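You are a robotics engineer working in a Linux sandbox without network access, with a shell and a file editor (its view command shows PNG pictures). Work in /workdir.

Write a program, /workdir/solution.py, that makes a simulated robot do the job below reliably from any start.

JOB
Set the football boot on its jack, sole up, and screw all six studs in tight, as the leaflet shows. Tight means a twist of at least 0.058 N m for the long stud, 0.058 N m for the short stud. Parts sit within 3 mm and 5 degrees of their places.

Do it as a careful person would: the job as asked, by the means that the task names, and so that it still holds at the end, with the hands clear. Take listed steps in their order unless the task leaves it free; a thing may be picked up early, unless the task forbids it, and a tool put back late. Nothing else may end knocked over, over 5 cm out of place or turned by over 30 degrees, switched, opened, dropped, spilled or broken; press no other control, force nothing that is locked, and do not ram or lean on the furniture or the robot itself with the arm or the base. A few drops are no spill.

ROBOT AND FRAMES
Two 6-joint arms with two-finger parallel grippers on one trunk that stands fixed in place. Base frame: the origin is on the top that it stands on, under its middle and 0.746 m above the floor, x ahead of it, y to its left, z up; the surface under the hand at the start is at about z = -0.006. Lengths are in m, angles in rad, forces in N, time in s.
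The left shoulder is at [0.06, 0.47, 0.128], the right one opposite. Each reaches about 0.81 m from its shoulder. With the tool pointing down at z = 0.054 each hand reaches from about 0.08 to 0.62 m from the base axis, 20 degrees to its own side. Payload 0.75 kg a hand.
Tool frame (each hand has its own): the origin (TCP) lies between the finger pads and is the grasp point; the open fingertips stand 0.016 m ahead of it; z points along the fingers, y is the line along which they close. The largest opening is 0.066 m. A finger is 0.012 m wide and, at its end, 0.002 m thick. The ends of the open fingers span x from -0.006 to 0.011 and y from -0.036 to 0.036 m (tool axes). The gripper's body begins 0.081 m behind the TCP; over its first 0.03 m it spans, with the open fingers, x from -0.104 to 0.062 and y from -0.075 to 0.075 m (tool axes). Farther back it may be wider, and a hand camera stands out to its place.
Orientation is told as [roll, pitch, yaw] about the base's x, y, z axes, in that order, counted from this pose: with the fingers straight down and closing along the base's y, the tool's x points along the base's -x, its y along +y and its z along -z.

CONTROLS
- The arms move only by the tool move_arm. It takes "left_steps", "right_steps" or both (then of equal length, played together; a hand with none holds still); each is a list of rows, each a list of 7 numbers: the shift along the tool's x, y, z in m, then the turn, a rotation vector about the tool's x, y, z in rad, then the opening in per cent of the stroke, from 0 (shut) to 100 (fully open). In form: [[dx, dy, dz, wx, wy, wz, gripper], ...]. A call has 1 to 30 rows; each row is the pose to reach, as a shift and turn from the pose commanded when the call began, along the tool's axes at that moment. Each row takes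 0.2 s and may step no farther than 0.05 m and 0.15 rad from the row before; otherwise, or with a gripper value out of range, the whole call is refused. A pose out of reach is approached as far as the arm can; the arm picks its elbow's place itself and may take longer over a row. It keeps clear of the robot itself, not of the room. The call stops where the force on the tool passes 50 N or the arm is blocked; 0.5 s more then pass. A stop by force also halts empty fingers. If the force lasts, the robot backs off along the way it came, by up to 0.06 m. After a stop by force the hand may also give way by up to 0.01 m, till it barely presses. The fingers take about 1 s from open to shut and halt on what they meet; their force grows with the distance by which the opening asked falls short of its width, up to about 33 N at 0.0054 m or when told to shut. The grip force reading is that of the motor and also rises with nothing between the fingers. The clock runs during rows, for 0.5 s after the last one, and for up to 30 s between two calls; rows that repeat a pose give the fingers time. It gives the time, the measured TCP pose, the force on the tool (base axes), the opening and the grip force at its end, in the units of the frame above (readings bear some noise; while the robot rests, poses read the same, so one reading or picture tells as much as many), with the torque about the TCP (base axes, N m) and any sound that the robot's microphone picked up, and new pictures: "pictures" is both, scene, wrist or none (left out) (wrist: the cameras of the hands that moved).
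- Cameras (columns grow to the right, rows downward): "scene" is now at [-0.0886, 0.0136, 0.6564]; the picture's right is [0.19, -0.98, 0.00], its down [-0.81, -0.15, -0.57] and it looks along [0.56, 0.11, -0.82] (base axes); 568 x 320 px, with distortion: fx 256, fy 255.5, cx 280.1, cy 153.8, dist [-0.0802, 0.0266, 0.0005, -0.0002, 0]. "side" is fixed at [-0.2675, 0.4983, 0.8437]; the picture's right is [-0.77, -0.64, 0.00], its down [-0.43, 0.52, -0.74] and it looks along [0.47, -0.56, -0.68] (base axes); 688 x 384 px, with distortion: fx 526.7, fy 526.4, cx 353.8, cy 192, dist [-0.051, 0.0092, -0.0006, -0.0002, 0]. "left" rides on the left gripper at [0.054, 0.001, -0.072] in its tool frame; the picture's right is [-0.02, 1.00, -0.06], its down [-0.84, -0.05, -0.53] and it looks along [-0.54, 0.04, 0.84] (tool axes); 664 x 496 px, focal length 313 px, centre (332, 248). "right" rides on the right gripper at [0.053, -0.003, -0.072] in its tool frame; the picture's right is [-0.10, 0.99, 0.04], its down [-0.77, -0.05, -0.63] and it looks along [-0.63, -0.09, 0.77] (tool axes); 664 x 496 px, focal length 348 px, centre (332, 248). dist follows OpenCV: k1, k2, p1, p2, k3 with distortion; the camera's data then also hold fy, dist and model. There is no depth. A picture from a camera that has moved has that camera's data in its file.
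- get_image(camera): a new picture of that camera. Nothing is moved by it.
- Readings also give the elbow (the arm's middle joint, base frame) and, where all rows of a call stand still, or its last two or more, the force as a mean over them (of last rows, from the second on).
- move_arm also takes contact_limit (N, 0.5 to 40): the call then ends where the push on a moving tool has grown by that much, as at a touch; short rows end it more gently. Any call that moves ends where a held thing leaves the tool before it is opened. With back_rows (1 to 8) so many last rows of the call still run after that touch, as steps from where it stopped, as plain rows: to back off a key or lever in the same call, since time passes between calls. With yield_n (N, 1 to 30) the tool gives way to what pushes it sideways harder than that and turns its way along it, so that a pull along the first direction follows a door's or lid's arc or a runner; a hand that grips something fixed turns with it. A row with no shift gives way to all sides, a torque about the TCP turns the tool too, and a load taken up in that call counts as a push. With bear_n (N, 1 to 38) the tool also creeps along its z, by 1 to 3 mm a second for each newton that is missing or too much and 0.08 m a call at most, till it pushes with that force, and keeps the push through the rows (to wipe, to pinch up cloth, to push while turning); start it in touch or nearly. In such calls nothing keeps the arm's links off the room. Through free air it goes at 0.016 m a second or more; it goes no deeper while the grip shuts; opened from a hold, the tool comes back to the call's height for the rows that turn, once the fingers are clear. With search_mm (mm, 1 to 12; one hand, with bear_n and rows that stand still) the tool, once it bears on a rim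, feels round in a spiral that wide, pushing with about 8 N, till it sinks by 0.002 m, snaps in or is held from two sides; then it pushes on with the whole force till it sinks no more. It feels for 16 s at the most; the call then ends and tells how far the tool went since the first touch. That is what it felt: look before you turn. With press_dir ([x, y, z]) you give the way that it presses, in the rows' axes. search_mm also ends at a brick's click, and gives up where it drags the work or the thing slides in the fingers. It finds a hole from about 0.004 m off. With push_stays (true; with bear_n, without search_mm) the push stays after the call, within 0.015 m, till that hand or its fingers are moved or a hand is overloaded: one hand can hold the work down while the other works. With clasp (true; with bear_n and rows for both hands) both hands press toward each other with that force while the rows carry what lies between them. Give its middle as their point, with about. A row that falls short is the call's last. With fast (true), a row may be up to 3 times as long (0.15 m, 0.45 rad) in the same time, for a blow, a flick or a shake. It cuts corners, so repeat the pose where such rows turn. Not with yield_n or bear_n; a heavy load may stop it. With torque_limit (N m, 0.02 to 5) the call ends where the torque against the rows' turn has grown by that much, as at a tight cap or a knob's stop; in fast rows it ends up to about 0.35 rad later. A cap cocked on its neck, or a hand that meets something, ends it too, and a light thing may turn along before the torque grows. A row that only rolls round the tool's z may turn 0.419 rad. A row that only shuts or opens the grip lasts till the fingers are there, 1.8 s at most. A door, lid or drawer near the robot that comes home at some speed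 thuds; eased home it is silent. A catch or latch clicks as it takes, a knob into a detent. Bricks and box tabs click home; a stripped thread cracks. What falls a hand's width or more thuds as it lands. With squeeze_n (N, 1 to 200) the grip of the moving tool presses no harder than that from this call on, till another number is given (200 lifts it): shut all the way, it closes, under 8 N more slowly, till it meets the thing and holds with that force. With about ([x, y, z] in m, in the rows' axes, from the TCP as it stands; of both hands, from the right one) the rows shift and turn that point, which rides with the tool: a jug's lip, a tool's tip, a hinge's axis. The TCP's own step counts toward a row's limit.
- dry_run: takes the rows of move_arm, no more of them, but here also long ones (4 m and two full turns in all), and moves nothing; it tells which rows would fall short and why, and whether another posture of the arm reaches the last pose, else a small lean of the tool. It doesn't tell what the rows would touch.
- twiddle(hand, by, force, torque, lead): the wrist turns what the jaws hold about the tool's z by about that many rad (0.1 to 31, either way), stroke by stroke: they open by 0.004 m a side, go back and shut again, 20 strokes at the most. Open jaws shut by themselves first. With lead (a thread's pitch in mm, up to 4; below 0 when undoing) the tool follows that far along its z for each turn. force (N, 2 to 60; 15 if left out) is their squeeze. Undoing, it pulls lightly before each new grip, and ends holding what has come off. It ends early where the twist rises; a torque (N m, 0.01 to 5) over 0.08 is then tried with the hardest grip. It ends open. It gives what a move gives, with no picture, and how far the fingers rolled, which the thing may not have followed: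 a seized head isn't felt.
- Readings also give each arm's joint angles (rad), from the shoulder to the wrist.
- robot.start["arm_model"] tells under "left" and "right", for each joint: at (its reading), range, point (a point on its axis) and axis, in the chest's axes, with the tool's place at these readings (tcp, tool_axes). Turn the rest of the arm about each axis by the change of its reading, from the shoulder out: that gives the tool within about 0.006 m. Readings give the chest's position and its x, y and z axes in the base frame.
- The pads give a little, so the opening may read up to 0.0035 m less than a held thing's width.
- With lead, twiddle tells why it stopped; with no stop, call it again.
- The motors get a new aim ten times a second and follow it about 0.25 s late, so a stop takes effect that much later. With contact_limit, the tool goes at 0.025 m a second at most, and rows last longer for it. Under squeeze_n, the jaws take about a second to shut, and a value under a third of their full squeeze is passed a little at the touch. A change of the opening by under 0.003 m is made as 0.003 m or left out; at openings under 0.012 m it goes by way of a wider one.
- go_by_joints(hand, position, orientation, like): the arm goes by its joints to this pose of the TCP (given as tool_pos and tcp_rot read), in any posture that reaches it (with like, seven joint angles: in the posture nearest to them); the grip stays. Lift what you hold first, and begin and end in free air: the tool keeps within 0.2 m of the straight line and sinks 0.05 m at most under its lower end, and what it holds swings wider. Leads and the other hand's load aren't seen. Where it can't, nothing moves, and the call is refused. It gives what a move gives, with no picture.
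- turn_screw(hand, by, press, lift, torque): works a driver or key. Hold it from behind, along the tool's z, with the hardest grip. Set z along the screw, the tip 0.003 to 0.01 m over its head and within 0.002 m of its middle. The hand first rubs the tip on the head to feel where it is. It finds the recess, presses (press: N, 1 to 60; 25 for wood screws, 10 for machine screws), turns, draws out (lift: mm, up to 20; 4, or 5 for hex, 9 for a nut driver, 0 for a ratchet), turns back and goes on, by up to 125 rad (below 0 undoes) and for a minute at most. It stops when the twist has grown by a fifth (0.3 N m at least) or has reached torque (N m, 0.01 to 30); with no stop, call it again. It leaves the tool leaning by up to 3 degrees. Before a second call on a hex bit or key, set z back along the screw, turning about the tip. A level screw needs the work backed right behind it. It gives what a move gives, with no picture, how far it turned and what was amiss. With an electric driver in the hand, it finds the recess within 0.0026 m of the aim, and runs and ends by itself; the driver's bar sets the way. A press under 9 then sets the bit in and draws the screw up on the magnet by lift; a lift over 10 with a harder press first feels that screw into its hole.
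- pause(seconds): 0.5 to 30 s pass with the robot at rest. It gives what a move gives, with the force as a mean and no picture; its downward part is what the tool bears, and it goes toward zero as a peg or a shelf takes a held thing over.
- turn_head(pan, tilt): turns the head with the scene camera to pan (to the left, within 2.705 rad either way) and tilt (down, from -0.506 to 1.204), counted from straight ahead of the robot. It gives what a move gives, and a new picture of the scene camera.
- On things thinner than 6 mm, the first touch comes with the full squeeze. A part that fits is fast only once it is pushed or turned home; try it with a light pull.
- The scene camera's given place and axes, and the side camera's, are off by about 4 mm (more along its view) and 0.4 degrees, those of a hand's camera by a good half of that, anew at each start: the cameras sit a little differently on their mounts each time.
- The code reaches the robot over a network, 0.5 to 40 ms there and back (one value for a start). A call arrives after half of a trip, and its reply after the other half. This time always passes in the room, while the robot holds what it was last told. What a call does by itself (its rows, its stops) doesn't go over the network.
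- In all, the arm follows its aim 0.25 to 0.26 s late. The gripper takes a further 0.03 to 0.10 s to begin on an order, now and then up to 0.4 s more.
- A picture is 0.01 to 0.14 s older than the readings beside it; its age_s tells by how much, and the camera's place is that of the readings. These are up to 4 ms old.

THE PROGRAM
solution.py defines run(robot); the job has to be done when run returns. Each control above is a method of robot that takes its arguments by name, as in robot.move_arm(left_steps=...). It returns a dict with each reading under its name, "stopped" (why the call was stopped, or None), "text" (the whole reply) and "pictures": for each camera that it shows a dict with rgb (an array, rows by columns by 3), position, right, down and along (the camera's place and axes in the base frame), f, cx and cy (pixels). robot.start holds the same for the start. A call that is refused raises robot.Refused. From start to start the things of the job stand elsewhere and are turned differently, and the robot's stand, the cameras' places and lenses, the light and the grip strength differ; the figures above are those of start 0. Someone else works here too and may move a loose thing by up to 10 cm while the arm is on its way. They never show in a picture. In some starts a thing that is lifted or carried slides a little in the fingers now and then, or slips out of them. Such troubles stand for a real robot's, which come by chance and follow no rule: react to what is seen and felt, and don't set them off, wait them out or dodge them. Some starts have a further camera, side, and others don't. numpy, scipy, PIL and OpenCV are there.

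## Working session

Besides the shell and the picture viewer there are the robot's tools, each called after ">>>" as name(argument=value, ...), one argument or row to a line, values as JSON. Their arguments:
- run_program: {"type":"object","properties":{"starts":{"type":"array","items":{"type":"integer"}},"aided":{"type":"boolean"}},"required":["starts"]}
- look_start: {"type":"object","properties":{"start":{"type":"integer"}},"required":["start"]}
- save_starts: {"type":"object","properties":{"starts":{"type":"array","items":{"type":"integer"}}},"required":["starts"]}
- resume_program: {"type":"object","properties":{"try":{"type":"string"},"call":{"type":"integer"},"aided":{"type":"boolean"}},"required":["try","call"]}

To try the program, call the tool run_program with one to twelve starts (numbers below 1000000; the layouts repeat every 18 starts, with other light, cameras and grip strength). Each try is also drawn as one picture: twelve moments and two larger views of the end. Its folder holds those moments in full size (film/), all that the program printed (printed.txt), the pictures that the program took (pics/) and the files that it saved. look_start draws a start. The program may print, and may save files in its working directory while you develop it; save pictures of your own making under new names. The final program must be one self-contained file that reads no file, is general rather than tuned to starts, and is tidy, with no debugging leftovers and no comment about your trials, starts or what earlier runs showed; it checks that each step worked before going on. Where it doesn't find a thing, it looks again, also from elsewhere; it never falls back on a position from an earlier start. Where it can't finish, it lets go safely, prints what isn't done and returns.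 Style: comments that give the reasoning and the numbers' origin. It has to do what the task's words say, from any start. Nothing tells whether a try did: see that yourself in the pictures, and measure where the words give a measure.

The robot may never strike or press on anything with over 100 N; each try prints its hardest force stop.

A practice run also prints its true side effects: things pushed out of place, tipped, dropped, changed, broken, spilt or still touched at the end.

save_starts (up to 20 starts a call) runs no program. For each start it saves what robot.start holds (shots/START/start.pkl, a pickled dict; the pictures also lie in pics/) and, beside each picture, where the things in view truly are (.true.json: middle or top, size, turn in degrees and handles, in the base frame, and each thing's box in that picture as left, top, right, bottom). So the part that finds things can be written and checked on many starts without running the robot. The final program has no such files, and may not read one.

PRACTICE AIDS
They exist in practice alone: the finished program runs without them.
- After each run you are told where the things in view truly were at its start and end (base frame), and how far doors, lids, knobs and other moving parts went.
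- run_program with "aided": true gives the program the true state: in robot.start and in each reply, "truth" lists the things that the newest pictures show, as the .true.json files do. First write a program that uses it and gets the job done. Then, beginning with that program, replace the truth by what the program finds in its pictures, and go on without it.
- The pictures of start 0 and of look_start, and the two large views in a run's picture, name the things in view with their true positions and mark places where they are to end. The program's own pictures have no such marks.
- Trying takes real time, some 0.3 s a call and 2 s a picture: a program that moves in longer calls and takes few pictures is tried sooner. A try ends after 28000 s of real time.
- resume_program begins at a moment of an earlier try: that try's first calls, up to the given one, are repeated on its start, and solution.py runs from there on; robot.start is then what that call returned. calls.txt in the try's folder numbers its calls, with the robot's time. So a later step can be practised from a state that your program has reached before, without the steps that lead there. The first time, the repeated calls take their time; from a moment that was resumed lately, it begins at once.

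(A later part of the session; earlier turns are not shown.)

```bash
cd /workdir && cat src/50_boot.py src/60_studs.py
```

```text
# ----------------------------------------------------------------- the boot
# Its frame: under the last's pin hole, on the plane that it stands on; x toward the toe.

# Cuts across the blue upper: x, y of the middle, half width, top.
UPPER = np.array([(-44, 0, 5, 40), (-40, 0, 14, 54), (-30, 0, 24, 60), (-15, 0, 27.5, 61),
                  (0, 0, 27.5, 61), (18, 0, 27, 62), (36, 0, 27, 63), (55, 1.5, 30, 59),
                  (75, 4, 35, 50), (95, 5.5, 37, 42), (112, 6.5, 34.5, 36), (126, 7, 27, 29),
                  (135, 7, 18, 20), (139, 7, 7, 13)])
WELT, LAST_TOP = 9.0, 80.0
# The mouths of the threaded inserts: four in the forefoot, then two in the heel.
SOCKETS = np.array([(x, y + side * apart, 0) for x, y, apart in
                    ((107.9, 6.1, 20.65), (62.7, 2.35, 20.65), (-18.2, 0, 17.1)) for side in (1, -1)])
INSERT, BOSS = 4.1, 9.6         # radii of the brass and of the raised ring round it
# The sole's outline, 2 mm back from the bosses.
SOLE = np.array([(x, y, 2) for x, y in (
    (-45.1, -6.6), (-43.1, -14), (-39.3, -20.4), (-33.4, -25.1), (-26.3, -27.8), (-2.2, -28.3),
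    (18.1, -26.8), (36.9, -26.8), (50.6, -27.8), (72.3, -32.1), (86.2, -33), (93.8, -32.7),
    (106.3, -30.1), (114, -27.6), (123.4, -22.7), (129.5, -17.7), (133.7, -12), (138.4, -1.5),
    (138.5, 14.1), (136.2, 21.5), (132.9, 27.9), (128.3, 33.3), (122.9, 37.2), (117.6, 39.7),
    (110, 41.5), (98.8, 42.3), (89.5, 42), (82, 40.8), (69.6, 37.6), (49.3, 30.6), (30.7, 27.4),
    (21.9, 26.8), (5.6, 28.1), (-25.5, 28.2), (-33.4, 25.3), (-39.3, 20.4), (-43, 14.3), (-45, 6.6))])


def stadium(back, front, radius, heights):
    return np.vstack([ring(radius, z, 12) + [x, 0, 0] for z in heights
                      for x in (back + radius, front - radius)])


def boot_pieces():
    """The boot as convex pieces of 48 points each: those of sole, upper, and collar with last."""
    angles = np.linspace(0, math.pi, 24)
    reach = (np.abs(np.cos(angles)) ** 2.8 + np.sin(angles) ** 2.8) ** (-1 / 2.8)   # a squarish arch
    x, middle, half, top = UPPER.T[:, :, None]
    layers = []
    for height in (2 + 0 * top, top):
        cuts = np.stack([x + 0 * angles, middle + half * reach * np.cos(angles),
                         WELT + (height - WELT) * reach * np.sin(angles)], -1)
        layers.append(np.hstack([cuts[:-1], cuts[1:]]))
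    return *layers, np.array([stadium(-36, 46, 19, (60, 63)), stadium(-30, 40, 13, (62, LAST_TOP))])


PIECES = boot_pieces()


def boot_solids(frame, mm):
    parts = [((-46, -28, 0), (62, 28, 50), 24), ((-42, -22, 0), (60, 22, 64), 20),
             ((-31, -13.5, 0), (41, 13.5, LAST_TOP), 13), ((52, -33, 0), (140, 44, 28), 34),
             ((40, -24, 0), (118, 33, 42), 24), ((40, -20, 0), (88, 25, 54), 18)]
    return [box(frame, np.array(low) * mm, np.array(high) * mm, rounding * mm)
            for low, high, rounding in parts]


def boot_balls(mm):
    points = np.vstack([SOLE[::2], PIECES[1][::2, 27::4].reshape(-1, 3), PIECES[2][1, 24::2]])
    return np.column_stack([points, np.full(len(points), 3)]) * mm


def blue_patch(view, bench):
    """The largest blue patch on the table, with the gaps that the laces leave closed."""
    blue = is_blue(blur(view.rgb, 0.7)).astype(np.uint8) * view.free
    rows, columns = np.nonzero(blue)
    places = view.on_level(np.column_stack([columns, rows]), bench.table + 0.02)
    blue[rows, columns] = np.all(np.abs(places[:, :2] - [0.3, 0]) < [0.35, 0.5], 1)
    if bench.leaflet is not None:       # it has pictures of the boot
        blue[rows, columns] &= ~Solids(bench.sheet()).hide(view.eye, places)
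    labels, _ = ndimage.label(cv2.dilate(blue, np.ones((7, 7))))
    blue *= labels == 1 + np.argmax(np.bincount(labels.ravel(), blue.ravel(), 2)[1:])
    size = 3 + 2 * int(blue.sum() ** 0.5 / 40)
    return cv2.morphologyEx(blue, cv2.MORPH_CLOSE, np.ones((size, size)))


def blue_overlap(view, patch, boot, mm):
    """0 to 1: how well the blue of a boot at this pose would cover the patch."""
    eye = carry(inverse(boot), view.eye)[2] / mm
    order = (0, 1, 2) if eye > 62 else (0, 2, 1) if eye > WELT else (2, 1, 0)    # far to near
    drawn = np.zeros_like(patch)
    for layer in order:
        pixels = np.clip(view.project(carry(boot, PIECES[layer] * mm)) - 0.5, -3000, 3000)
        for piece in (8 * pixels).astype(np.int32):
            cv2.fillConvexPoly(drawn, cv2.convexHull(piece), int(layer == 1), shift=3)
    drawn &= view.free
    return cv2.countNonZero(drawn & patch) / (1 + cv2.countNonZero(drawn | patch))


def find_standing_boot(views, bench):
    """The pose of a boot that stands on the table, and how well it fits."""
    patches = [blue_patch(view, bench) for view in views]
    middle = shift(-np.array([65, 0, 0]) * bench.mm)        # that of the blue

    def score(rows):
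        return np.array([np.mean([blue_overlap(view, patch, boot, bench.mm)
                                  for view, patch in zip(views, patches)])
                         for boot in flat_poses(rows, bench.table) @ middle])

    pixel = np.nan_to_num(ndimage.center_of_mass(patches[0] + 1e-9))[::-1]
    x, y, _ = views[0].on_level(pixel, bench.table + 0.03)
    starts = [(x, y, way) for way in np.radians(np.arange(0, 360, 60))]
    best, _ = max((climb(score, start, [0.012, 0.012, 0.3], 5, 25) for start in starts),
                  key=lambda result: result[1])
    best, fit = climb(score, best, [0.005, 0.005, 0.1], 10, 30)
    return flat_poses(best[None], bench.table)[0] @ middle, fit


def dark_marks(view):
    """The middles of dark oval marks on an even, bright ground."""
    blue = blur(view.rgb[..., 2], 0.8)          # brass is dark in blue even where it glints
    ground = cv2.morphologyEx(blue, cv2.MORPH_CLOSE, np.ones((75, 75)))
    marks, corner = [], np.array(blue.shape[::-1]) - 1
    for share in (0.65, 0.52, 0.4, 0.3):
        dark = (blue < share * ground).astype(np.uint8)
        for contour in cv2.findContours(dark, cv2.RETR_LIST, cv2.CHAIN_APPROX_NONE)[0]:
            hull = cv2.convexHull(contour)[:, 0]
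            moments = cv2.moments(hull)
            if not 20 < moments["m00"] < 6000:
                continue
            middle = np.array([moments["m10"], moments["m01"]]) / moments["m00"]
            inner, outer = (sample(blue, np.clip(middle + k * (hull - middle) + 0.5, 1, corner))
                            for k in (0.5, 1.7))
            if np.median(inner) < 0.65 * np.percentile(outer, 10) and all(
                    length(middle - mark) > 2 + 0.5 * moments["m00"] ** 0.5 for mark in marks):
                marks.append(middle + 0.5)
    return np.reshape(marks, (-1, 2))


def match_sole(view, expected, mm, reach):
    """The boot's pose, within `reach` of the expected one, that puts most sockets on marks."""
    sockets, marks = SOCKETS * mm, dark_marks(view)
    rays = view.ray(marks)
    flat = rays @ view.camera[:3, :3]
    flat = flat[:, :2] / flat[:, 2:]
    near = [np.nonzero(np.linalg.norm(np.cross(rays, place - view.eye), axis=1) < reach)[0]
            for place in carry(expected, sockets)]
    ends = np.vstack([sockets, LAST_TOP * mm * UP])
    best, found = 3, None
    for three in map(list, itertools.combinations(range(6), 3)):
        for chosen in map(list, itertools.product(*(near[k] for k in three))):
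            if len(set(chosen)) < 3 or len({k % 2 for k in three}) < 2:
                continue
            _, turns, shifts = cv2.solveP3P(sockets[three], flat[chosen], np.eye(3), None,
                                            cv2.SOLVEPNP_AP3P)
            for vector, at in zip(turns, shifts):
                boot = view.camera @ pose(cv2.Rodrigues(vector)[0], at.ravel())
                off = np.linalg.norm(carry(boot, ends) - carry(expected, ends), axis=1).max()
                if off < 2 * reach:
                    gaps = np.cross(rays, carry(boot, sockets)[:, None] - view.eye)
                    gaps = np.linalg.norm(gaps, axis=2).min(1) / (2.5 * MM)
                    value = np.sum((gaps < 1) * (1 - 0.3 * gaps)) - 0.3 * off / reach
                    if value > best:
                        best, found = value, boot
    return found


def find_sole(view, expected, mm, reach, lean=0.3):
    """The boot's pose from four or more of its sockets, or None.

    `lean` is how far, in rad, it may be expected to be tilted from the expected pose.
    """
    boot = match_sole(view, expected, mm, reach)
    return None if boot is None else refine_sole(view, boot, expected, mm, lean)


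def refine_sole(view, boot, expected, mm, lean):
    edges, places, pixels = outline(ring(INSERT * mm), 0.6 * MM), [], []
    for socket in SOCKETS * mm:
        frame = boot @ shift(socket)
        if view.sees(carry(frame, edges[0])).mean() > 0.8:
            pixel, fit = find_shape(view, frame, edges, 1 + 2.5 * MM * view.pixels_per_m(frame[:3, 3]))
            if fit > 0.42:
                places.append(socket)
                pixels.append(pixel)
    if len(places) < 4:
        return None

    def misses(change):
        trial = varied(boot, change[None])[0]
        tilt = np.cross(trial[:3, 2], expected[:3, 2])
        return np.r_[(view.project(carry(trial, places)) - pixels).ravel() / 0.4, tilt / lean]

    result = least_squares(misses, np.zeros(6), loss="soft_l1", x_scale=[MM] * 3 + [0.01] * 3)
    return varied(boot, result.x[None])[0]


def sole_edges(eye):
    """The edges of the sole that show from this eye, all in the boot's frame and in mm."""
    points, ways = outline(SOLE, 2)
    facing = np.sum(np.cross(ways, UP) * unit(eye - points), 1) > 0.05
    rings = [outline(socket + ring(radius), spacing) for socket in SOCKETS
             for radius, spacing in ((INSERT, 1), (BOSS, 4))]
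    return joined([(points, ways), (points[facing] + (WELT - 2) * UP, ways[facing])] + rings)


def track_sole(view, boot, mm, hiding, reach=6 * MM, depth=1.5 * MM):
    """The pose of a boot that lies within `reach` of this one, and how well its sole fits."""
    points, ways = sole_edges(carry(inverse(boot), view.eye) / mm)
    seen = view.sees(carry(boot, points * mm), hiding)
    if seen.sum() < 20:
        return boot, 0.0
    middle = points[seen].mean(0) * mm
    frame, edges = boot @ shift(middle), (points[seen] * mm - middle, ways[seen])
    # The unknowns: two shifts in the sole's plane, one along the line of sight, and the heading.
    changes = np.eye(6)[[0, 1, 2, 5]]
    changes[2, :3] = unit(carry(inverse(frame), view.eye))

    def score(rows, sigma=2.0):
        return view.edge_match(varied(frame, rows @ changes), *edges, sigma).mean(1)

    steps = np.arange(-reach, 1.01 * reach, MM)
    rows = grid(steps, steps, [0], [-0.03, 0, 0.03]).reshape(-1, 4)
    best, _ = climb(score, rows[np.argmax(score(rows))], [0.5 * MM, 0.5 * MM, depth, 0.012], 6, 80)
    best, fit = climb(lambda rows: score(rows, 1.0), best, [0.2 * MM, 0.2 * MM, depth / 2, 0.004], 6, 80)
    return varied(frame, best[None] @ changes)[0] @ shift(-middle), fit


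# ---------------------------------------------------------------- the studs
# A stud's frame: in the middle of its body, z toward the dome, x through two of its corners.

STEM, FLANGE, FLAT, CORNER = 2.1, 8.65, 7.35, 8.49      # radii
TIP, FOOT, WAIST, BROW = -11.3, -5.5, -3.5, 5.5         # ends of stem, flange and hexagon
DOME = {"short": (3.55, 8.5), "long": (3.9, 12.1)}      # radius and height of its top
DOME_BASE = 6.4
# How a loose stud can rest, by the tilt of its axis: on a flat, on stem and flange,
# on the top of its dome, on the side of its dome.
RESTS = {"short": np.radians([90, 48, 180, 142]), "long": np.radians([90, 48, 180, 118])}


def inside_stud(kind, points):
    x, y, z = np.moveaxis(points, -1, 0)
    top_radius, top = DOME[kind]
    radius = np.select([z < TIP, z < FOOT, z < WAIST, z < top],
                       [-1, STEM, FLANGE, np.interp(z, [BROW, top], [DOME_BASE, top_radius])], -1)
    hexagon = np.maximum(np.abs(y), 0.866 * np.abs(x) + 0.5 * np.abs(y)) < FLAT - 0.1
    return (np.hypot(x, y) < radius - 0.1) | (hexagon & (z > FOOT) & (z < BROW))


@functools.cache
def stud_creases(kind):
    top_radius, top = DOME[kind]
    corners = ring(CORNER, corners=6)
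    lines = [outline([corner + WAIST * UP, corner + BROW * UP], 1, False) for corner in corners]
    return joined(lines + [outline(corners + BROW * UP, 1.2), outline(ring(top_radius, top), 1),
                           outline(ring(FLANGE, FOOT), 1), outline(ring(STEM, TIP), 0.7)])


def stud_edges(kind, eye):
    """The edges of a stud that show from this eye, all in its own frame and in mm."""
    top_radius, top = DOME[kind]
    lines = [stud_creases(kind)]
    for (low, z_low), (high, z_high), spacing in (((STEM, TIP), (STEM, FOOT), 0.6),
                                                  ((FLANGE, FOOT), (FLANGE, WAIST), 1),
                                                  ((DOME_BASE, BROW), (top_radius, top), 0.8)):
        # A cone's outline lies where the line of sight just grazes it.
        cosine = (low + (high - low) * (eye[2] - z_low) / (z_high - z_low)) / (length(eye[:2]) + MM)
        for side in (1, -1) if abs(cosine) < 1 else ():
            out = rot_z(heading(eye) + side * math.acos(cosine))[:, 0]
            lines.append(outline([low * out + z_low * UP, high * out + z_high * UP], spacing, False))
    points, ways = joined(lines)
    steps = np.array([0.5, 1, 2, 3, 4.5, 6, 8, 10, 13])[:, None, None]
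    shows = ~inside_stud(kind, points + steps * unit(eye - points)).any(0)
    return points[shows], ways[shows]


@functools.cache
def stud_faces(kind):
    """Rows of corners, outward normal, and the two ends of the part that the face belongs to."""
    faces = []
    for low, high, count in (((STEM, TIP), (STEM, FOOT), 6), ((FLANGE, FOOT), (FLANGE, WAIST), 18),
                             ((CORNER, WAIST), (CORNER, BROW), 6), ((DOME_BASE, BROW), DOME[kind], 18)):
        a, b = ring(*low, count), ring(*high, count)
        for corners in [a[::-1], b] + [np.array([a[k - 1], a[k], b[k], b[k - 1]]) for k in range(count)]:
            faces.append((corners, unit(np.cross(*np.diff(corners[:3], axis=0))), (low[1], high[1])))
    return faces


P_=dict(kl=.06,sat=1.5,hp=1.5,we=2,side=.3,ehp=2.5,es=.8)
def oddness(view, place):
    """0 to 1: how far each pixel's hue departs from that of the ground round it.

    Shadows keep the ground's hue; orange does not, nor does silver that mirrors the ceiling.
    """
    ground = cv2.medianBlur(view.rgb, 1 + 2 * min(100, int(22 * MM * view.pixels_per_m(place))))
    ratio = blur(np.log((view.rgb + 8.0) / (ground + 8.0)), 0.8)
    odd = np.maximum(3 ** 0.5 * ratio.std(2) + P_['kl'] * ratio.mean(2), 0)
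    near = place + np.vstack([ring(radius * MM, 0, 12) for radius in (2, 4, 6, 8)])
    return np.tanh(P_['sat'] * odd / max(0.05, float(np.percentile(sample(odd, view.project(near)), 85))))


def rest_height(kind, tilt):
    profile = np.array([(STEM, TIP), (FLAT, FOOT), (FLAT, BROW), DOME[kind]])
    return float(np.max(profile @ [math.sin(tilt), -math.cos(tilt)]))


class Stud:
    def __init__(self, kind, frame, mm):
        self.kind, self.frame, self.mm = kind, frame, mm
        self.socket = None      # the index of the socket whose thread has caught it
        self.tight = False

    @property
    def place(self):
        return self.frame[:3, 3]

    def solid(self):
        low, high = (-CORNER, -CORNER, TIP + 2), (CORNER, CORNER, DOME[self.kind][1])
        return box(self.frame, np.array(low) * self.mm, np.array(high) * self.mm, CORNER * self.mm)

    def balls(self):
        return np.array([(0, 0, TIP + STEM, STEM), (0, 0, 0, FLAT),
                         (0, 0, DOME[self.kind][1] - 4, 4)]) * self.mm

    def scorer(self, view, frame, sharpness):
        """A function that tells how well the stud's edges fit at poses near this one.

        `sharpness` is the miss, in m, that an edge should still answer to.
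        """
        points, ways = stud_edges(self.kind, carry(inverse(frame), view.eye) / self.mm)
        seen = view.sees(carry(frame, points * self.mm))
        points, ways = points[seen] * self.mm, ways[seen]
        sigma = 2 ** (round(2 * math.log2(sharpness * view.pixels_per_m(frame[:3, 3]))) / 2)
        # Dividing by less than the count favours the pose that explains more of the picture.
        weight = math.sqrt(150 * (1 + len(points)))
        return lambda poses: view.edge_match(poses, points, ways, max(sigma, 0.7)).sum(1) / weight

    def refine(self, view, frame, shifts, turns):
        """The best pose near this one and its fit, sought along these shifts and turns."""
        ways = block_diag(shifts @ frame[:3, :3], turns @ frame[:3, :3])
        for spread, sharpness in ((1, 0.7 * MM), (0.35, 0.3 * MM)):
            score = self.scorer(view, frame, sharpness)
            best, fit = climb(lambda rows: score(varied(frame, rows @ ways)), np.zeros(len(ways)),
                              np.full(len(ways), spread), 6, 20 * len(ways))
            frame = varied(frame, best[None] @ ways)[0]
        return frame, fit

    def sketch(self, view, frame, half):
        """Small images of how the stud would look: its oddness, and its edges as vectors."""
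        eye = carry(inverse(frame), view.eye) / self.mm
        sight, corner = -unit(eye), view.project(frame[:3, 3]) - half
        odd, edges = np.zeros((2 * half + 1,) * 2), np.zeros((2 * half + 1,) * 2 + (2,), np.float32)

        def pixels(points):
            return view.project(carry(frame, points * self.mm)) - corner

        for corners, normal, ends in sorted(stud_faces(self.kind),
                                            key=lambda face: -min(abs(eye[2] - z) for z in face[2])):
            if normal @ sight < 0:
                mirrors_ground = frame[2, :3] @ (sight - 2 * (sight @ normal) * normal) < 0
                dull = self.kind == "long" and mirrors_ground and ends[0] > TIP
                cv2.fillConvexPoly(odd, (8 * pixels(corners)).astype(np.int32), P_['side'] if dull else 1,
                                   shift=3)
        points, ways = stud_edges(self.kind, eye)
        x, y = unit(pixels(points + 0.2 * ways) - pixels(points)).T
        columns, rows = np.clip(pixels(points).round().astype(int), 0, 2 * half).T
        np.add.at(edges, (rows, columns), np.column_stack([y * y - x * x, -2 * x * y]))
        return blur(odd, 1), edges / math.sqrt(150 * len(points))

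    def matcher(self, view, reach):
        """A function that slides a pose across the picture to where it fits best, within
        `reach` of the stud's place, and gives that pose and its fit."""
        scale = view.pixels_per_m(self.place)
        half, reach = int(14 * MM * scale), int(reach * scale)
        steps = np.arange(-half - reach, half + reach + 1)
        window = grid(steps, steps)[..., ::-1] + view.project(self.place)

        def fine(image, sigma=P_['hp'] * MM * scale):
            return image - blur(image, sigma)

        free = sample(view.free, window)
        odd = fine(sample(oddness(view, self.place), window)) * free
        edges = fine(sample(view.edge_map(P_['es']), window), P_['ehp']) * free[..., None]

        def match(frame):
            drawn_odd, drawn_edges = self.sketch(view, frame, half)
            fits = (cv2.matchTemplate(odd, fine(drawn_odd), cv2.TM_CCOEFF_NORMED)
                    + P_['we'] * cv2.matchTemplate(edges, drawn_edges, cv2.TM_CCORR))
            _, fit, _, (column, row) = cv2.minMaxLoc(fits)
            return pose(frame[:3, :3], view.on_level(window[row + half, column + half], frame[2, 3])), fit

        return match

    def fit_resting(self, views, ground):
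        """Try every way of resting near its place, keep the best, and give its fit and its
        lead over the best that is clearly different.

        Views from very different postures disagree by a millimetre or two, so they share
        only the way of resting; the place is that of the first.
        """
        matchers, trials = [self.matcher(view, 0.014) for view in views], []
        for tilt in RESTS[self.kind]:
            at = [*self.place[:2], ground + rest_height(self.kind, tilt) * self.mm]
            for way in np.radians(np.arange(0, 60 if tilt > 3 else 360, 10)):
                frames, fits = zip(*(match(pose(rot_z(way) @ turn([tilt, 0, 0]), at)) for match in matchers))
                # Most studs come to rest on a flat, so that wins a near tie.
                trials.append((np.mean(fits) + 0.05 * (tilt == RESTS[self.kind][0]), frames[0]))
        fit, frame = max(trials, key=lambda trial: trial[0])
        rival = max(value for value, other in trials if angle_between(other[:3, 2], frame[:3, 2]) > 0.4)
        self.frame = self.refine(views[0], frame, 0.3 * MM * LEVEL, 0.06 * UP[None])[0]
        return fit, fit - rival


def colour_kind(views, place):
    """Short studs are orange, which is warmer even than the wood that a long one may mirror."""
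    warm = [warmth(view.colours(place + ring(3.5 * MM, 0, 12) @ view.camera[:3, :3].T),
                   table_colour(view)) for view in views]
    return "short" if np.median(warm) > 1.1 else "long"


def knobbliness(view, radius):
    """Large where a picture has edges in all directions within this many pixels."""
    smooth = blur(16 * np.sqrt(view.rgb.astype(np.float32)), max(0.6, radius / 7))
    dx, dy = (cv2.Scharr(smooth, -1, *way) / 32 for way in ((1, 0), (0, 1)))
    xx, yy, xy = (blur(product.sum(2), 0.7 * radius) for product in (dx * dx, dy * dy, dx * dy))
    return radius * np.sqrt(np.maximum((xx + yy) / 2 - np.hypot((xx - yy) / 2, xy), 0))


def likely_places(views, bench, solids):
    """Places that look knobbly in all views that show them, the likeliest first."""
    places = grid(np.arange(0, 0.62, 0.003), np.arange(-0.5, 0.4, 0.003), [0.0])[:, :, 0]
    places[..., 2] = bench.ground(places) + 8 * MM
    total, count = np.zeros((2, *places.shape[:2]))
    for view in views:
        seen, pixels = view.sees(places, solids), view.project(places)
        radius = 8 * MM * view.focal[0] / np.maximum((places - view.eye) @ view.camera[:3, 2], 0.01)
        levels = np.clip(np.round(1.5 * np.log2(radius)), 2, 7)
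        for level in np.unique(levels[seen]):
            part = seen & (levels == level)
            total[part] += np.log(3 + sample(knobbliness(view, 2 ** (level / 1.5)), pixels[part]))
        count += seen
    # Studs reach 55 to 100, bare table about 6; a place seen only once is given less credit.
    strength = np.exp((total + 0.2 * math.log(6)) / (count + 0.2))
    peaks = (strength == ndimage.maximum_filter(strength, 7)) & (strength > 25)
    places = places[peaks][np.argsort(-strength[peaks])]
    marks = bench.landmarks(bench.numbers)
    return [place for place in places if np.linalg.norm((marks - place)[:, :2], axis=1).min() > 7 * MM]


def best_views(views, place, solids, count=3):
    """The hand cameras' nearest pictures that show all round this place."""
    showing = [view for view in views
               if view.arm and view.sees(place + ring(7 * MM, 4 * MM, 8), solids).mean() > 0.8]
    return sorted(showing, key=lambda view: -view.pixels_per_m(place))[:count]
```

```bash
cd /workdir && cat src/70_workshop.py src/80_mount.py
```

```text
# -------------------------------------------------------------- the workshop

class Workshop:
    """The robot, all that it knows of the things before it, and its ways of looking."""

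    def __init__(self, robot):
        self.robot = robot
        self.left, self.right = self.arms = [Arm(robot, side, self.obstacles)
                                             for side in ("left", "right")]
        self.left.other, self.right.other = self.right, self.left
        self.brackets = {arm: View(robot.start["pictures"][arm.side], arm).bracket
                         for arm in self.arms}
        self.bench = Bench(self.arms)
        self.boot = None        # the boot's pose while it rests somewhere
        self.studs = []         # those that lie or stand at a known place

    def nearest_arm(self, place):
        """The arm to look or work at a place with; the other one makes way."""
        arm = min(self.arms, key=lambda arm: length(place - SHOULDER[arm.side])
                  + 0.3 * length(place - arm.tool[:3, 3]))
        arm.other.park()
        return arm

    def furniture(self):
        boot = [] if self.boot is None else boot_solids(self.boot, self.bench.mm)
        return self.bench.solids() + boot

    def things(self, but=None):
        return self.furniture() + [stud.solid() for stud in self.studs if stud is not but]

    def obstacles(self, arm):
        return self.things() + arm.other.solids(arm.other.q)

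    def picture(self, arm):
        return View(self.robot.get_image(camera=arm.side)["pictures"][arm.side], arm)

    def overview(self, pan=0.0, tilt=0.98):
        return View(self.robot.turn_head(pan=pan, tilt=tilt)["pictures"]["scene"])

    def viewpoints(self, arm, target, distances, slant, count=500, toward=-UP):
        """Reachable tool poses, with their joints, from which the camera has the target a
        little beyond its fingertips, looking at most `slant` off the given direction."""
        eye = self.brackets[arm][:3, 3]
        sight = axes_from([0.005, 0, 0.02] - eye, [1, 0, 0])
        middle = axes_from(toward, [1, 0.1, 0.1])
        found = []
        for _ in range(count):
            side, spin = RANDOM.uniform(-math.pi, math.pi, 2)
            looking = middle @ rot_z(side) @ rot_y(slant * RANDOM.uniform() ** 0.7) @ rot_z(spin)
            tool = pose(looking @ sight.T, target - RANDOM.uniform(*distances) * looking[:, 2])
            tool = tool @ shift(-eye)
            q = joints_for(arm.side, tool)
            if in_range(q):
                found.append((tool, q))
        return found

    def in_sight(self, arm, tool, points, solids):
        """Which points the hand's camera would see from this tool pose, fingers open."""
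        camera = tool @ self.brackets[arm]
        x, y, z = carry(inverse(camera), points).T
        # Above the fingertips the whole width is free, below them only the gap.
        framed = (np.abs(y) < 0.58 * z) & (np.abs(x) < np.where(y < -0.25 * z, 0.8, 0.25) * z)
        return framed & ~solids.hide(camera[:3, 3], points)

    def look_at(self, arm, points, distances, slant=0.7, toward=-UP):
        """A picture of these points from a clear viewpoint: near, square on and easy to reach."""
        arm.opening = OPEN
        solids, balls = arm.surroundings()
        hiding, target = Solids(self.furniture()), points.mean(0)

        def cost(choice):
            tool, q = choice
            sight = target - carry(tool, self.brackets[arm][:3, 3])
            return (10 * (1 - self.in_sight(arm, tool, points, hiding).mean()) + 20 * length(sight)
                    + 2 * angle_between(sight, toward) + 0.5 * length(q - arm.q) + awkwardness(q))

        for tool, q in sorted(self.viewpoints(arm, target, distances, slant, 1500, toward), key=cost):
            if arm.clearance(q, solids, balls) > arm.margin:
                arm.travel(tool)
                return self.picture(arm)
        raise Trouble(f"the {arm.side} hand has nowhere to look from")

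    def calibrate(self, arm, wanted=6):
        """Look at holes and bolts from very different postures and solve for the arm's errors."""
        bench, taken, views = self.bench, [], []
        for attempt in range(wanted + 6):
            marks = bench.landmarks(bench.numbers) + MM * UP
            solids, balls = arm.surroundings()

            def worth(choice):
                tool, q = choice
                seen = self.in_sight(arm, tool, marks, solids)
                novelty = min((length((q - other) * [2, 2, 1.5, 1, 1, 0.5]) for other in taken),
                              default=-length(q - arm.q))
                return 3 * seen[:6].all() + 0.2 * seen.sum() + novelty - awkwardness(q)

            choices = [choice for part in (0.15, 0.35, 0.5) for choice in self.viewpoints(
                arm, between(bench.rack, bench.jack, part)[:3, 3], (0.2, 0.4), 0.85)]
            # Till it is calibrated, the hand may be 15 mm and 8 degrees from where it is read.
            tool, q = next((choice for choice in sorted(choices, key=worth, reverse=True)
                            if arm.clearance(choice[1], solids, balls) > arm.margin + 0.015),
                           (None, None))
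            if tool is None:
                continue
            arm.travel(tool)
            taken.append(q)
            view = self.picture(arm)
            if bench.note_holes(view, 0.2 if len(views) < 2 else 0.08):
                bench.solve()
                holes = bench.sightings[view]
                bench.note_landmarks(view, 12, solids)
                bench.sightings[view] = holes | bench.sightings[view]
                bench.solve()
                views.append(view)
            if len(views) == wanted:
                arm.margin = 0.015
                return views
        raise Trouble(f"the {arm.side} hand's camera does not make out the rack's holes")

    def get_bearings(self):
        """Find jack, rack and leaflet and calibrate both arms; gives the pictures taken."""
        for arm in self.arms:
            arm.park()
        for pan, tilt in ((0, 0.98), (-0.3, 0.9), (0.3, 1.05)):
            overview = self.overview(pan, tilt)
            if self.bench.find_roughly(overview) and self.bench.find_leaflet(overview):
                break
        if self.bench.numbers is None:
            raise Trouble("jack and rack are not to be seen")
        self.boot = find_standing_boot([overview], self.bench)[0]
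        views = []
        for arm in (self.right, self.left):
            arm.other.park()
            views += self.calibrate(arm)
        for reach in (6, 2):
            for view in views:
                self.bench.note_landmarks(view, reach, Solids(self.furniture()))
            miss = self.bench.solve(6)
        if miss > 0.8:
            raise Trouble("the arms' calibration does not agree with the pictures")
        return views + [overview]


# ------------------------------------------------------- mounting the boot
# No wrist can turn the boot right over above the table. So one hand lifts it by its last and
# holds it sideways, and the other takes it by the waist from the sole's side and sets it down.

def seat_pose(bench):
    return bench.jack @ pose(np.diag([1.0, -1, -1]), np.r_[PIN[:2], SEAT + LAST_TOP] * bench.mm)


def boot_grips(x, z, depth, tilts, mm):
    """Tool poses in the boot's frame that close across it, with the fingertips `depth` beyond
    the point x, z; each comes with its lean from the square grip."""
    return [(abs(math.sin(tilt)), pose(rot_y(tilt) @ rot_z(flip), np.array([x, 0, z]) * mm)
             @ shift((depth * mm - 0.016) * UP)) for tilt in tilts for flip in (0, math.pi)]


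def last_grips(mm):
    return boot_grips(22, LAST_TOP - 2, 12, math.pi + np.array([0, -0.25, 0.25]), mm)


def waist_grips(mm):
    return boot_grips(21, 5, 30, np.arange(-0.75, 0.1, 0.15), mm)


def backed(tool, by):
    return tool @ shift(-by * UP)


def locate_boot(shop):
    """Look at the standing boot from above; gives the arm that looked and its picture."""
    bench = shop.bench
    for _ in range(3):
        if shop.boot is None:
            for arm in shop.arms:
                arm.park()
            shop.boot = find_standing_boot([shop.overview()], bench)[0]
        arm = shop.nearest_arm(shop.boot[:3, 3])
        ends = np.array([(-45, 0, 70), (0, 0, 85), (140, 0, 35), (90, 45, 35), (90, -35, 35)])
        view = shop.look_at(arm, carry(shop.boot, ends * bench.mm), (0.27, 0.36), 0.4)
        expected = shop.boot
        shop.boot, fit = find_standing_boot([view], bench)
        note("boot", fit, length((shop.boot - expected)[:3, 3]))
        if fit < 0.6:
            shop.boot = None
        elif length((shop.boot - expected)[:3, 3]) < 0.03:
            return view
    raise Trouble("the boot is not to be seen standing on the table")


def lift_boot(shop):
    arm, mm = shop.left, shop.bench.mm
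    views = [locate_boot(shop)]
    solids, balls = Solids(shop.bench.solids()), padded(hand_balls(OPEN), 0.1)
    choice = cheapest((lean + arm.effort([shop.boot @ grip, raised(shop.boot @ grip, 0.06)],
                                         solids, balls), grip) for lean, grip in last_grips(mm))
    if choice is None:
        raise Trouble("the boot's last is out of reach")
    grip, = choice
    shop.right.park()
    arm.opening = OPEN
    arm.travel(backed(shop.boot @ grip, 0.05))
    expected = shop.boot
    shop.boot, fit = find_standing_boot(views + [shop.picture(arm)], shop.bench)
    note("boot close", fit, length((shop.boot - expected)[:3, 3]))
    if fit < 0.6 or length((shop.boot - expected)[:3, 3]) > 0.01:
        raise Trouble("the boot is no longer where it was seen")
    arm.line(shop.boot @ grip)
    arm.settle(shop.boot @ grip, within=2 * MM)
    if not 0.021 < arm.grip(0) < 0.03:
        arm.grip(OPEN)
        raise Trouble("the fingers did not close on the last")
    arm.hold(inverse(arm.tool) @ shop.boot, boot_balls(mm))
    shop.boot = None
    arm.line(raised(arm.tool, 0.05), 0.008)


def seating_grip(shop):
    """The squarest grip on the waist with which the right hand reaches the jack."""
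    seat, solids = seat_pose(shop.bench), Solids(shop.bench.solids())
    choice = cheapest((3 * lean + shop.right.effort(
        [seat @ grip, raised(seat @ grip, 0.05), backed(seat @ grip, 0.06)], solids,
        padded(hand_balls(OPEN), 0.05)), grip) for lean, grip in waist_grips(shop.bench.mm))
    if choice is None:
        raise Trouble("the jack is out of reach")
    return choice[0]


def meeting_place(shop, take):
    """A pose for the boot, on its side and as low as can be, that suits both arms."""
    giver, taker = shop.arms
    solids, hand = Solids(shop.things()), hand_balls(OPEN) + [0, 0, 0, 0.025]
    laden = np.vstack([hand, giver.load + [0, 0, 0, 0.03]])
    choices = []
    for _ in range(4000):
        way = rot_z(RANDOM.uniform(0, math.pi))[:, 0]
        boot = pose(axes_from(way, np.cross(RANDOM.choice([-1, 1]) * UP, way)),
                    RANDOM.uniform([0.1, -0.1, 0.1], [0.35, 0.25, 0.3]))
        tool = giver.placing(boot)
        cost = 8 * boot[2, 3] + taker.effort([boot @ take, backed(boot @ take, 0.08)], solids, hand)
        if cost < math.inf:
            choices.append((cost + giver.effort([tool, backed(tool, 0.05)], solids, laden), boot))
    choice = cheapest(choices)
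    if choice is None:
        raise Trouble("the hands have no room to pass the boot")
    return choice[0]


def pass_boot(shop):
    (giver, taker), mm = shop.arms, shop.bench.mm
    take = seating_grip(shop)
    giver.travel(giver.placing(meeting_place(shop, take)), 0.8)
    expected = giver.tool @ giver.held
    view = shop.look_at(taker, carry(expected, SOCKETS * mm), (0.16, 0.24), 0.7, expected[:3, 2])
    boot = find_sole(view, expected, mm, 0.03)
    if boot is None:
        raise Trouble("the sole of the lifted boot is not to be seen")
    note("passing", (inverse(expected) @ boot)[:3, 3] * 1e3, turn_of(inverse(expected) @ boot))
    giver.hold(inverse(giver.tool) @ boot, boot_balls(mm))
    taker.travel(backed(boot @ take, 0.06))
    boot = refine_sole(shop.picture(taker), boot, boot, mm, 0.05)
    note("nearer", boot is not None and (inverse(giver.tool @ giver.held) @ boot)[:3, 3] * 1e3)
    boot = giver.tool @ giver.held if boot is None else boot
    taker.settle(backed(boot @ take, 0.045), within=1.5 * MM, along=5 * MM)
    taker.line(boot @ take, 0.01)
    taker.settle(boot @ take, within=2 * MM, along=3 * MM)
    if not 0.046 < taker.grip(0) < 0.06:
        taker.grip(OPEN)
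        taker.line(backed(taker.tool, 0.06))
        raise Trouble("the fingers did not close on the boot's waist")
    taker.hold(inverse(taker.tool) @ boot, boot_balls(mm))
    giver.grip(OPEN)
    giver.line(backed(giver.tool, 0.05))


def see_held_boot(shop, arm):
    """The boot may have slid or pivoted in the fingers."""
    boot = find_sole(shop.picture(arm), arm.tool @ arm.held, shop.bench.mm, 0.025)
    note("held", boot is not None and (inverse(arm.tool @ arm.held) @ boot)[:3, 3] * 1e3,
         boot is not None and turn_of(inverse(arm.tool @ arm.held) @ boot))
    if boot is not None:
        arm.hold(inverse(arm.tool) @ boot, boot_balls(shop.bench.mm))


def seat_boot(shop):
    """Feel the last's hole onto the pin: it is too narrow for the arm to hit by sight."""
    arm, mm, seat = shop.right, shop.bench.mm, seat_pose(shop.bench)
    pin_length = (PIN[2] - SEAT) * mm
    shop.left.park()
    see_held_boot(shop, arm)
    arm.travel(arm.placing(raised(seat, 0.05)), 0.8)
    # The search finds the hole from 4 mm off; later tries begin that far round the first.
    for aside in np.vstack([np.zeros(3), ring(4.5 * MM, 0, 5)]):
        see_held_boot(shop, arm)
        hole = carry(arm.held, LAST_TOP * mm * UP)
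        above = arm.placing(raised(seat @ shift(aside), pin_length + 3 * MM))
        arm.line(raised(above, 0.006), 0.006)
        arm.settle(above, hole)
        # The rows' axes are those of the tool as it is read.
        down = [float(part) for part in -arm.as_read[2, :3]]
        arm.send([arm.command] * 5, bear_n=5, search_mm=5, press_dir=down)
        off = carry(inverse(seat) @ arm.tool, hole) - LAST_TOP * mm * UP
        note("searched", off * 1e3)
        if -off[2] < pin_length / 3 and length(off[:2]) < 0.012:
            shop.boot = seat
            arm.grip(OPEN)
            arm.line(backed(arm.tool, 0.06), 0.01)
            return
        arm.line(raised(above, 0.015), 0.006)
    raise Trouble("the boot does not go onto the pin")


def is_seated(shop):
    """Look at the sole; a seated boot is level and within the job's 3 mm of its place."""
    mm, seat = shop.bench.mm, seat_pose(shop.bench)
    arm = shop.nearest_arm(seat[:3, 3])
    view = shop.look_at(arm, carry(seat, (SOCKETS - UP) * mm), (0.17, 0.25), 0.5)
    boot = find_sole(view, seat, mm, 0.02)
    if boot is None:
        return False
    off = inverse(seat) @ boot
    note("seated", off[:3, 3] * 1e3, turn_of(off))
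    shop.boot = pose(axes_from(seat[:3, 2], boot[:3, 0]), boot[:3, 3])
    return abs(off[2, 3]) < 3.5 * MM and length(off[:2, 3]) < 0.007 and length(turn_of(off)) < 0.06


def mount_boot(shop):
    """Go on from wherever the boot is: on the table, in the left hand or in the right."""
    if shop.right.held is None:
        if shop.left.held is None:
            lift_boot(shop)
        pass_boot(shop)
    seat_boot(shop)
    if not is_seated(shop):
        raise Trouble("the boot does not sit on its jack")
```

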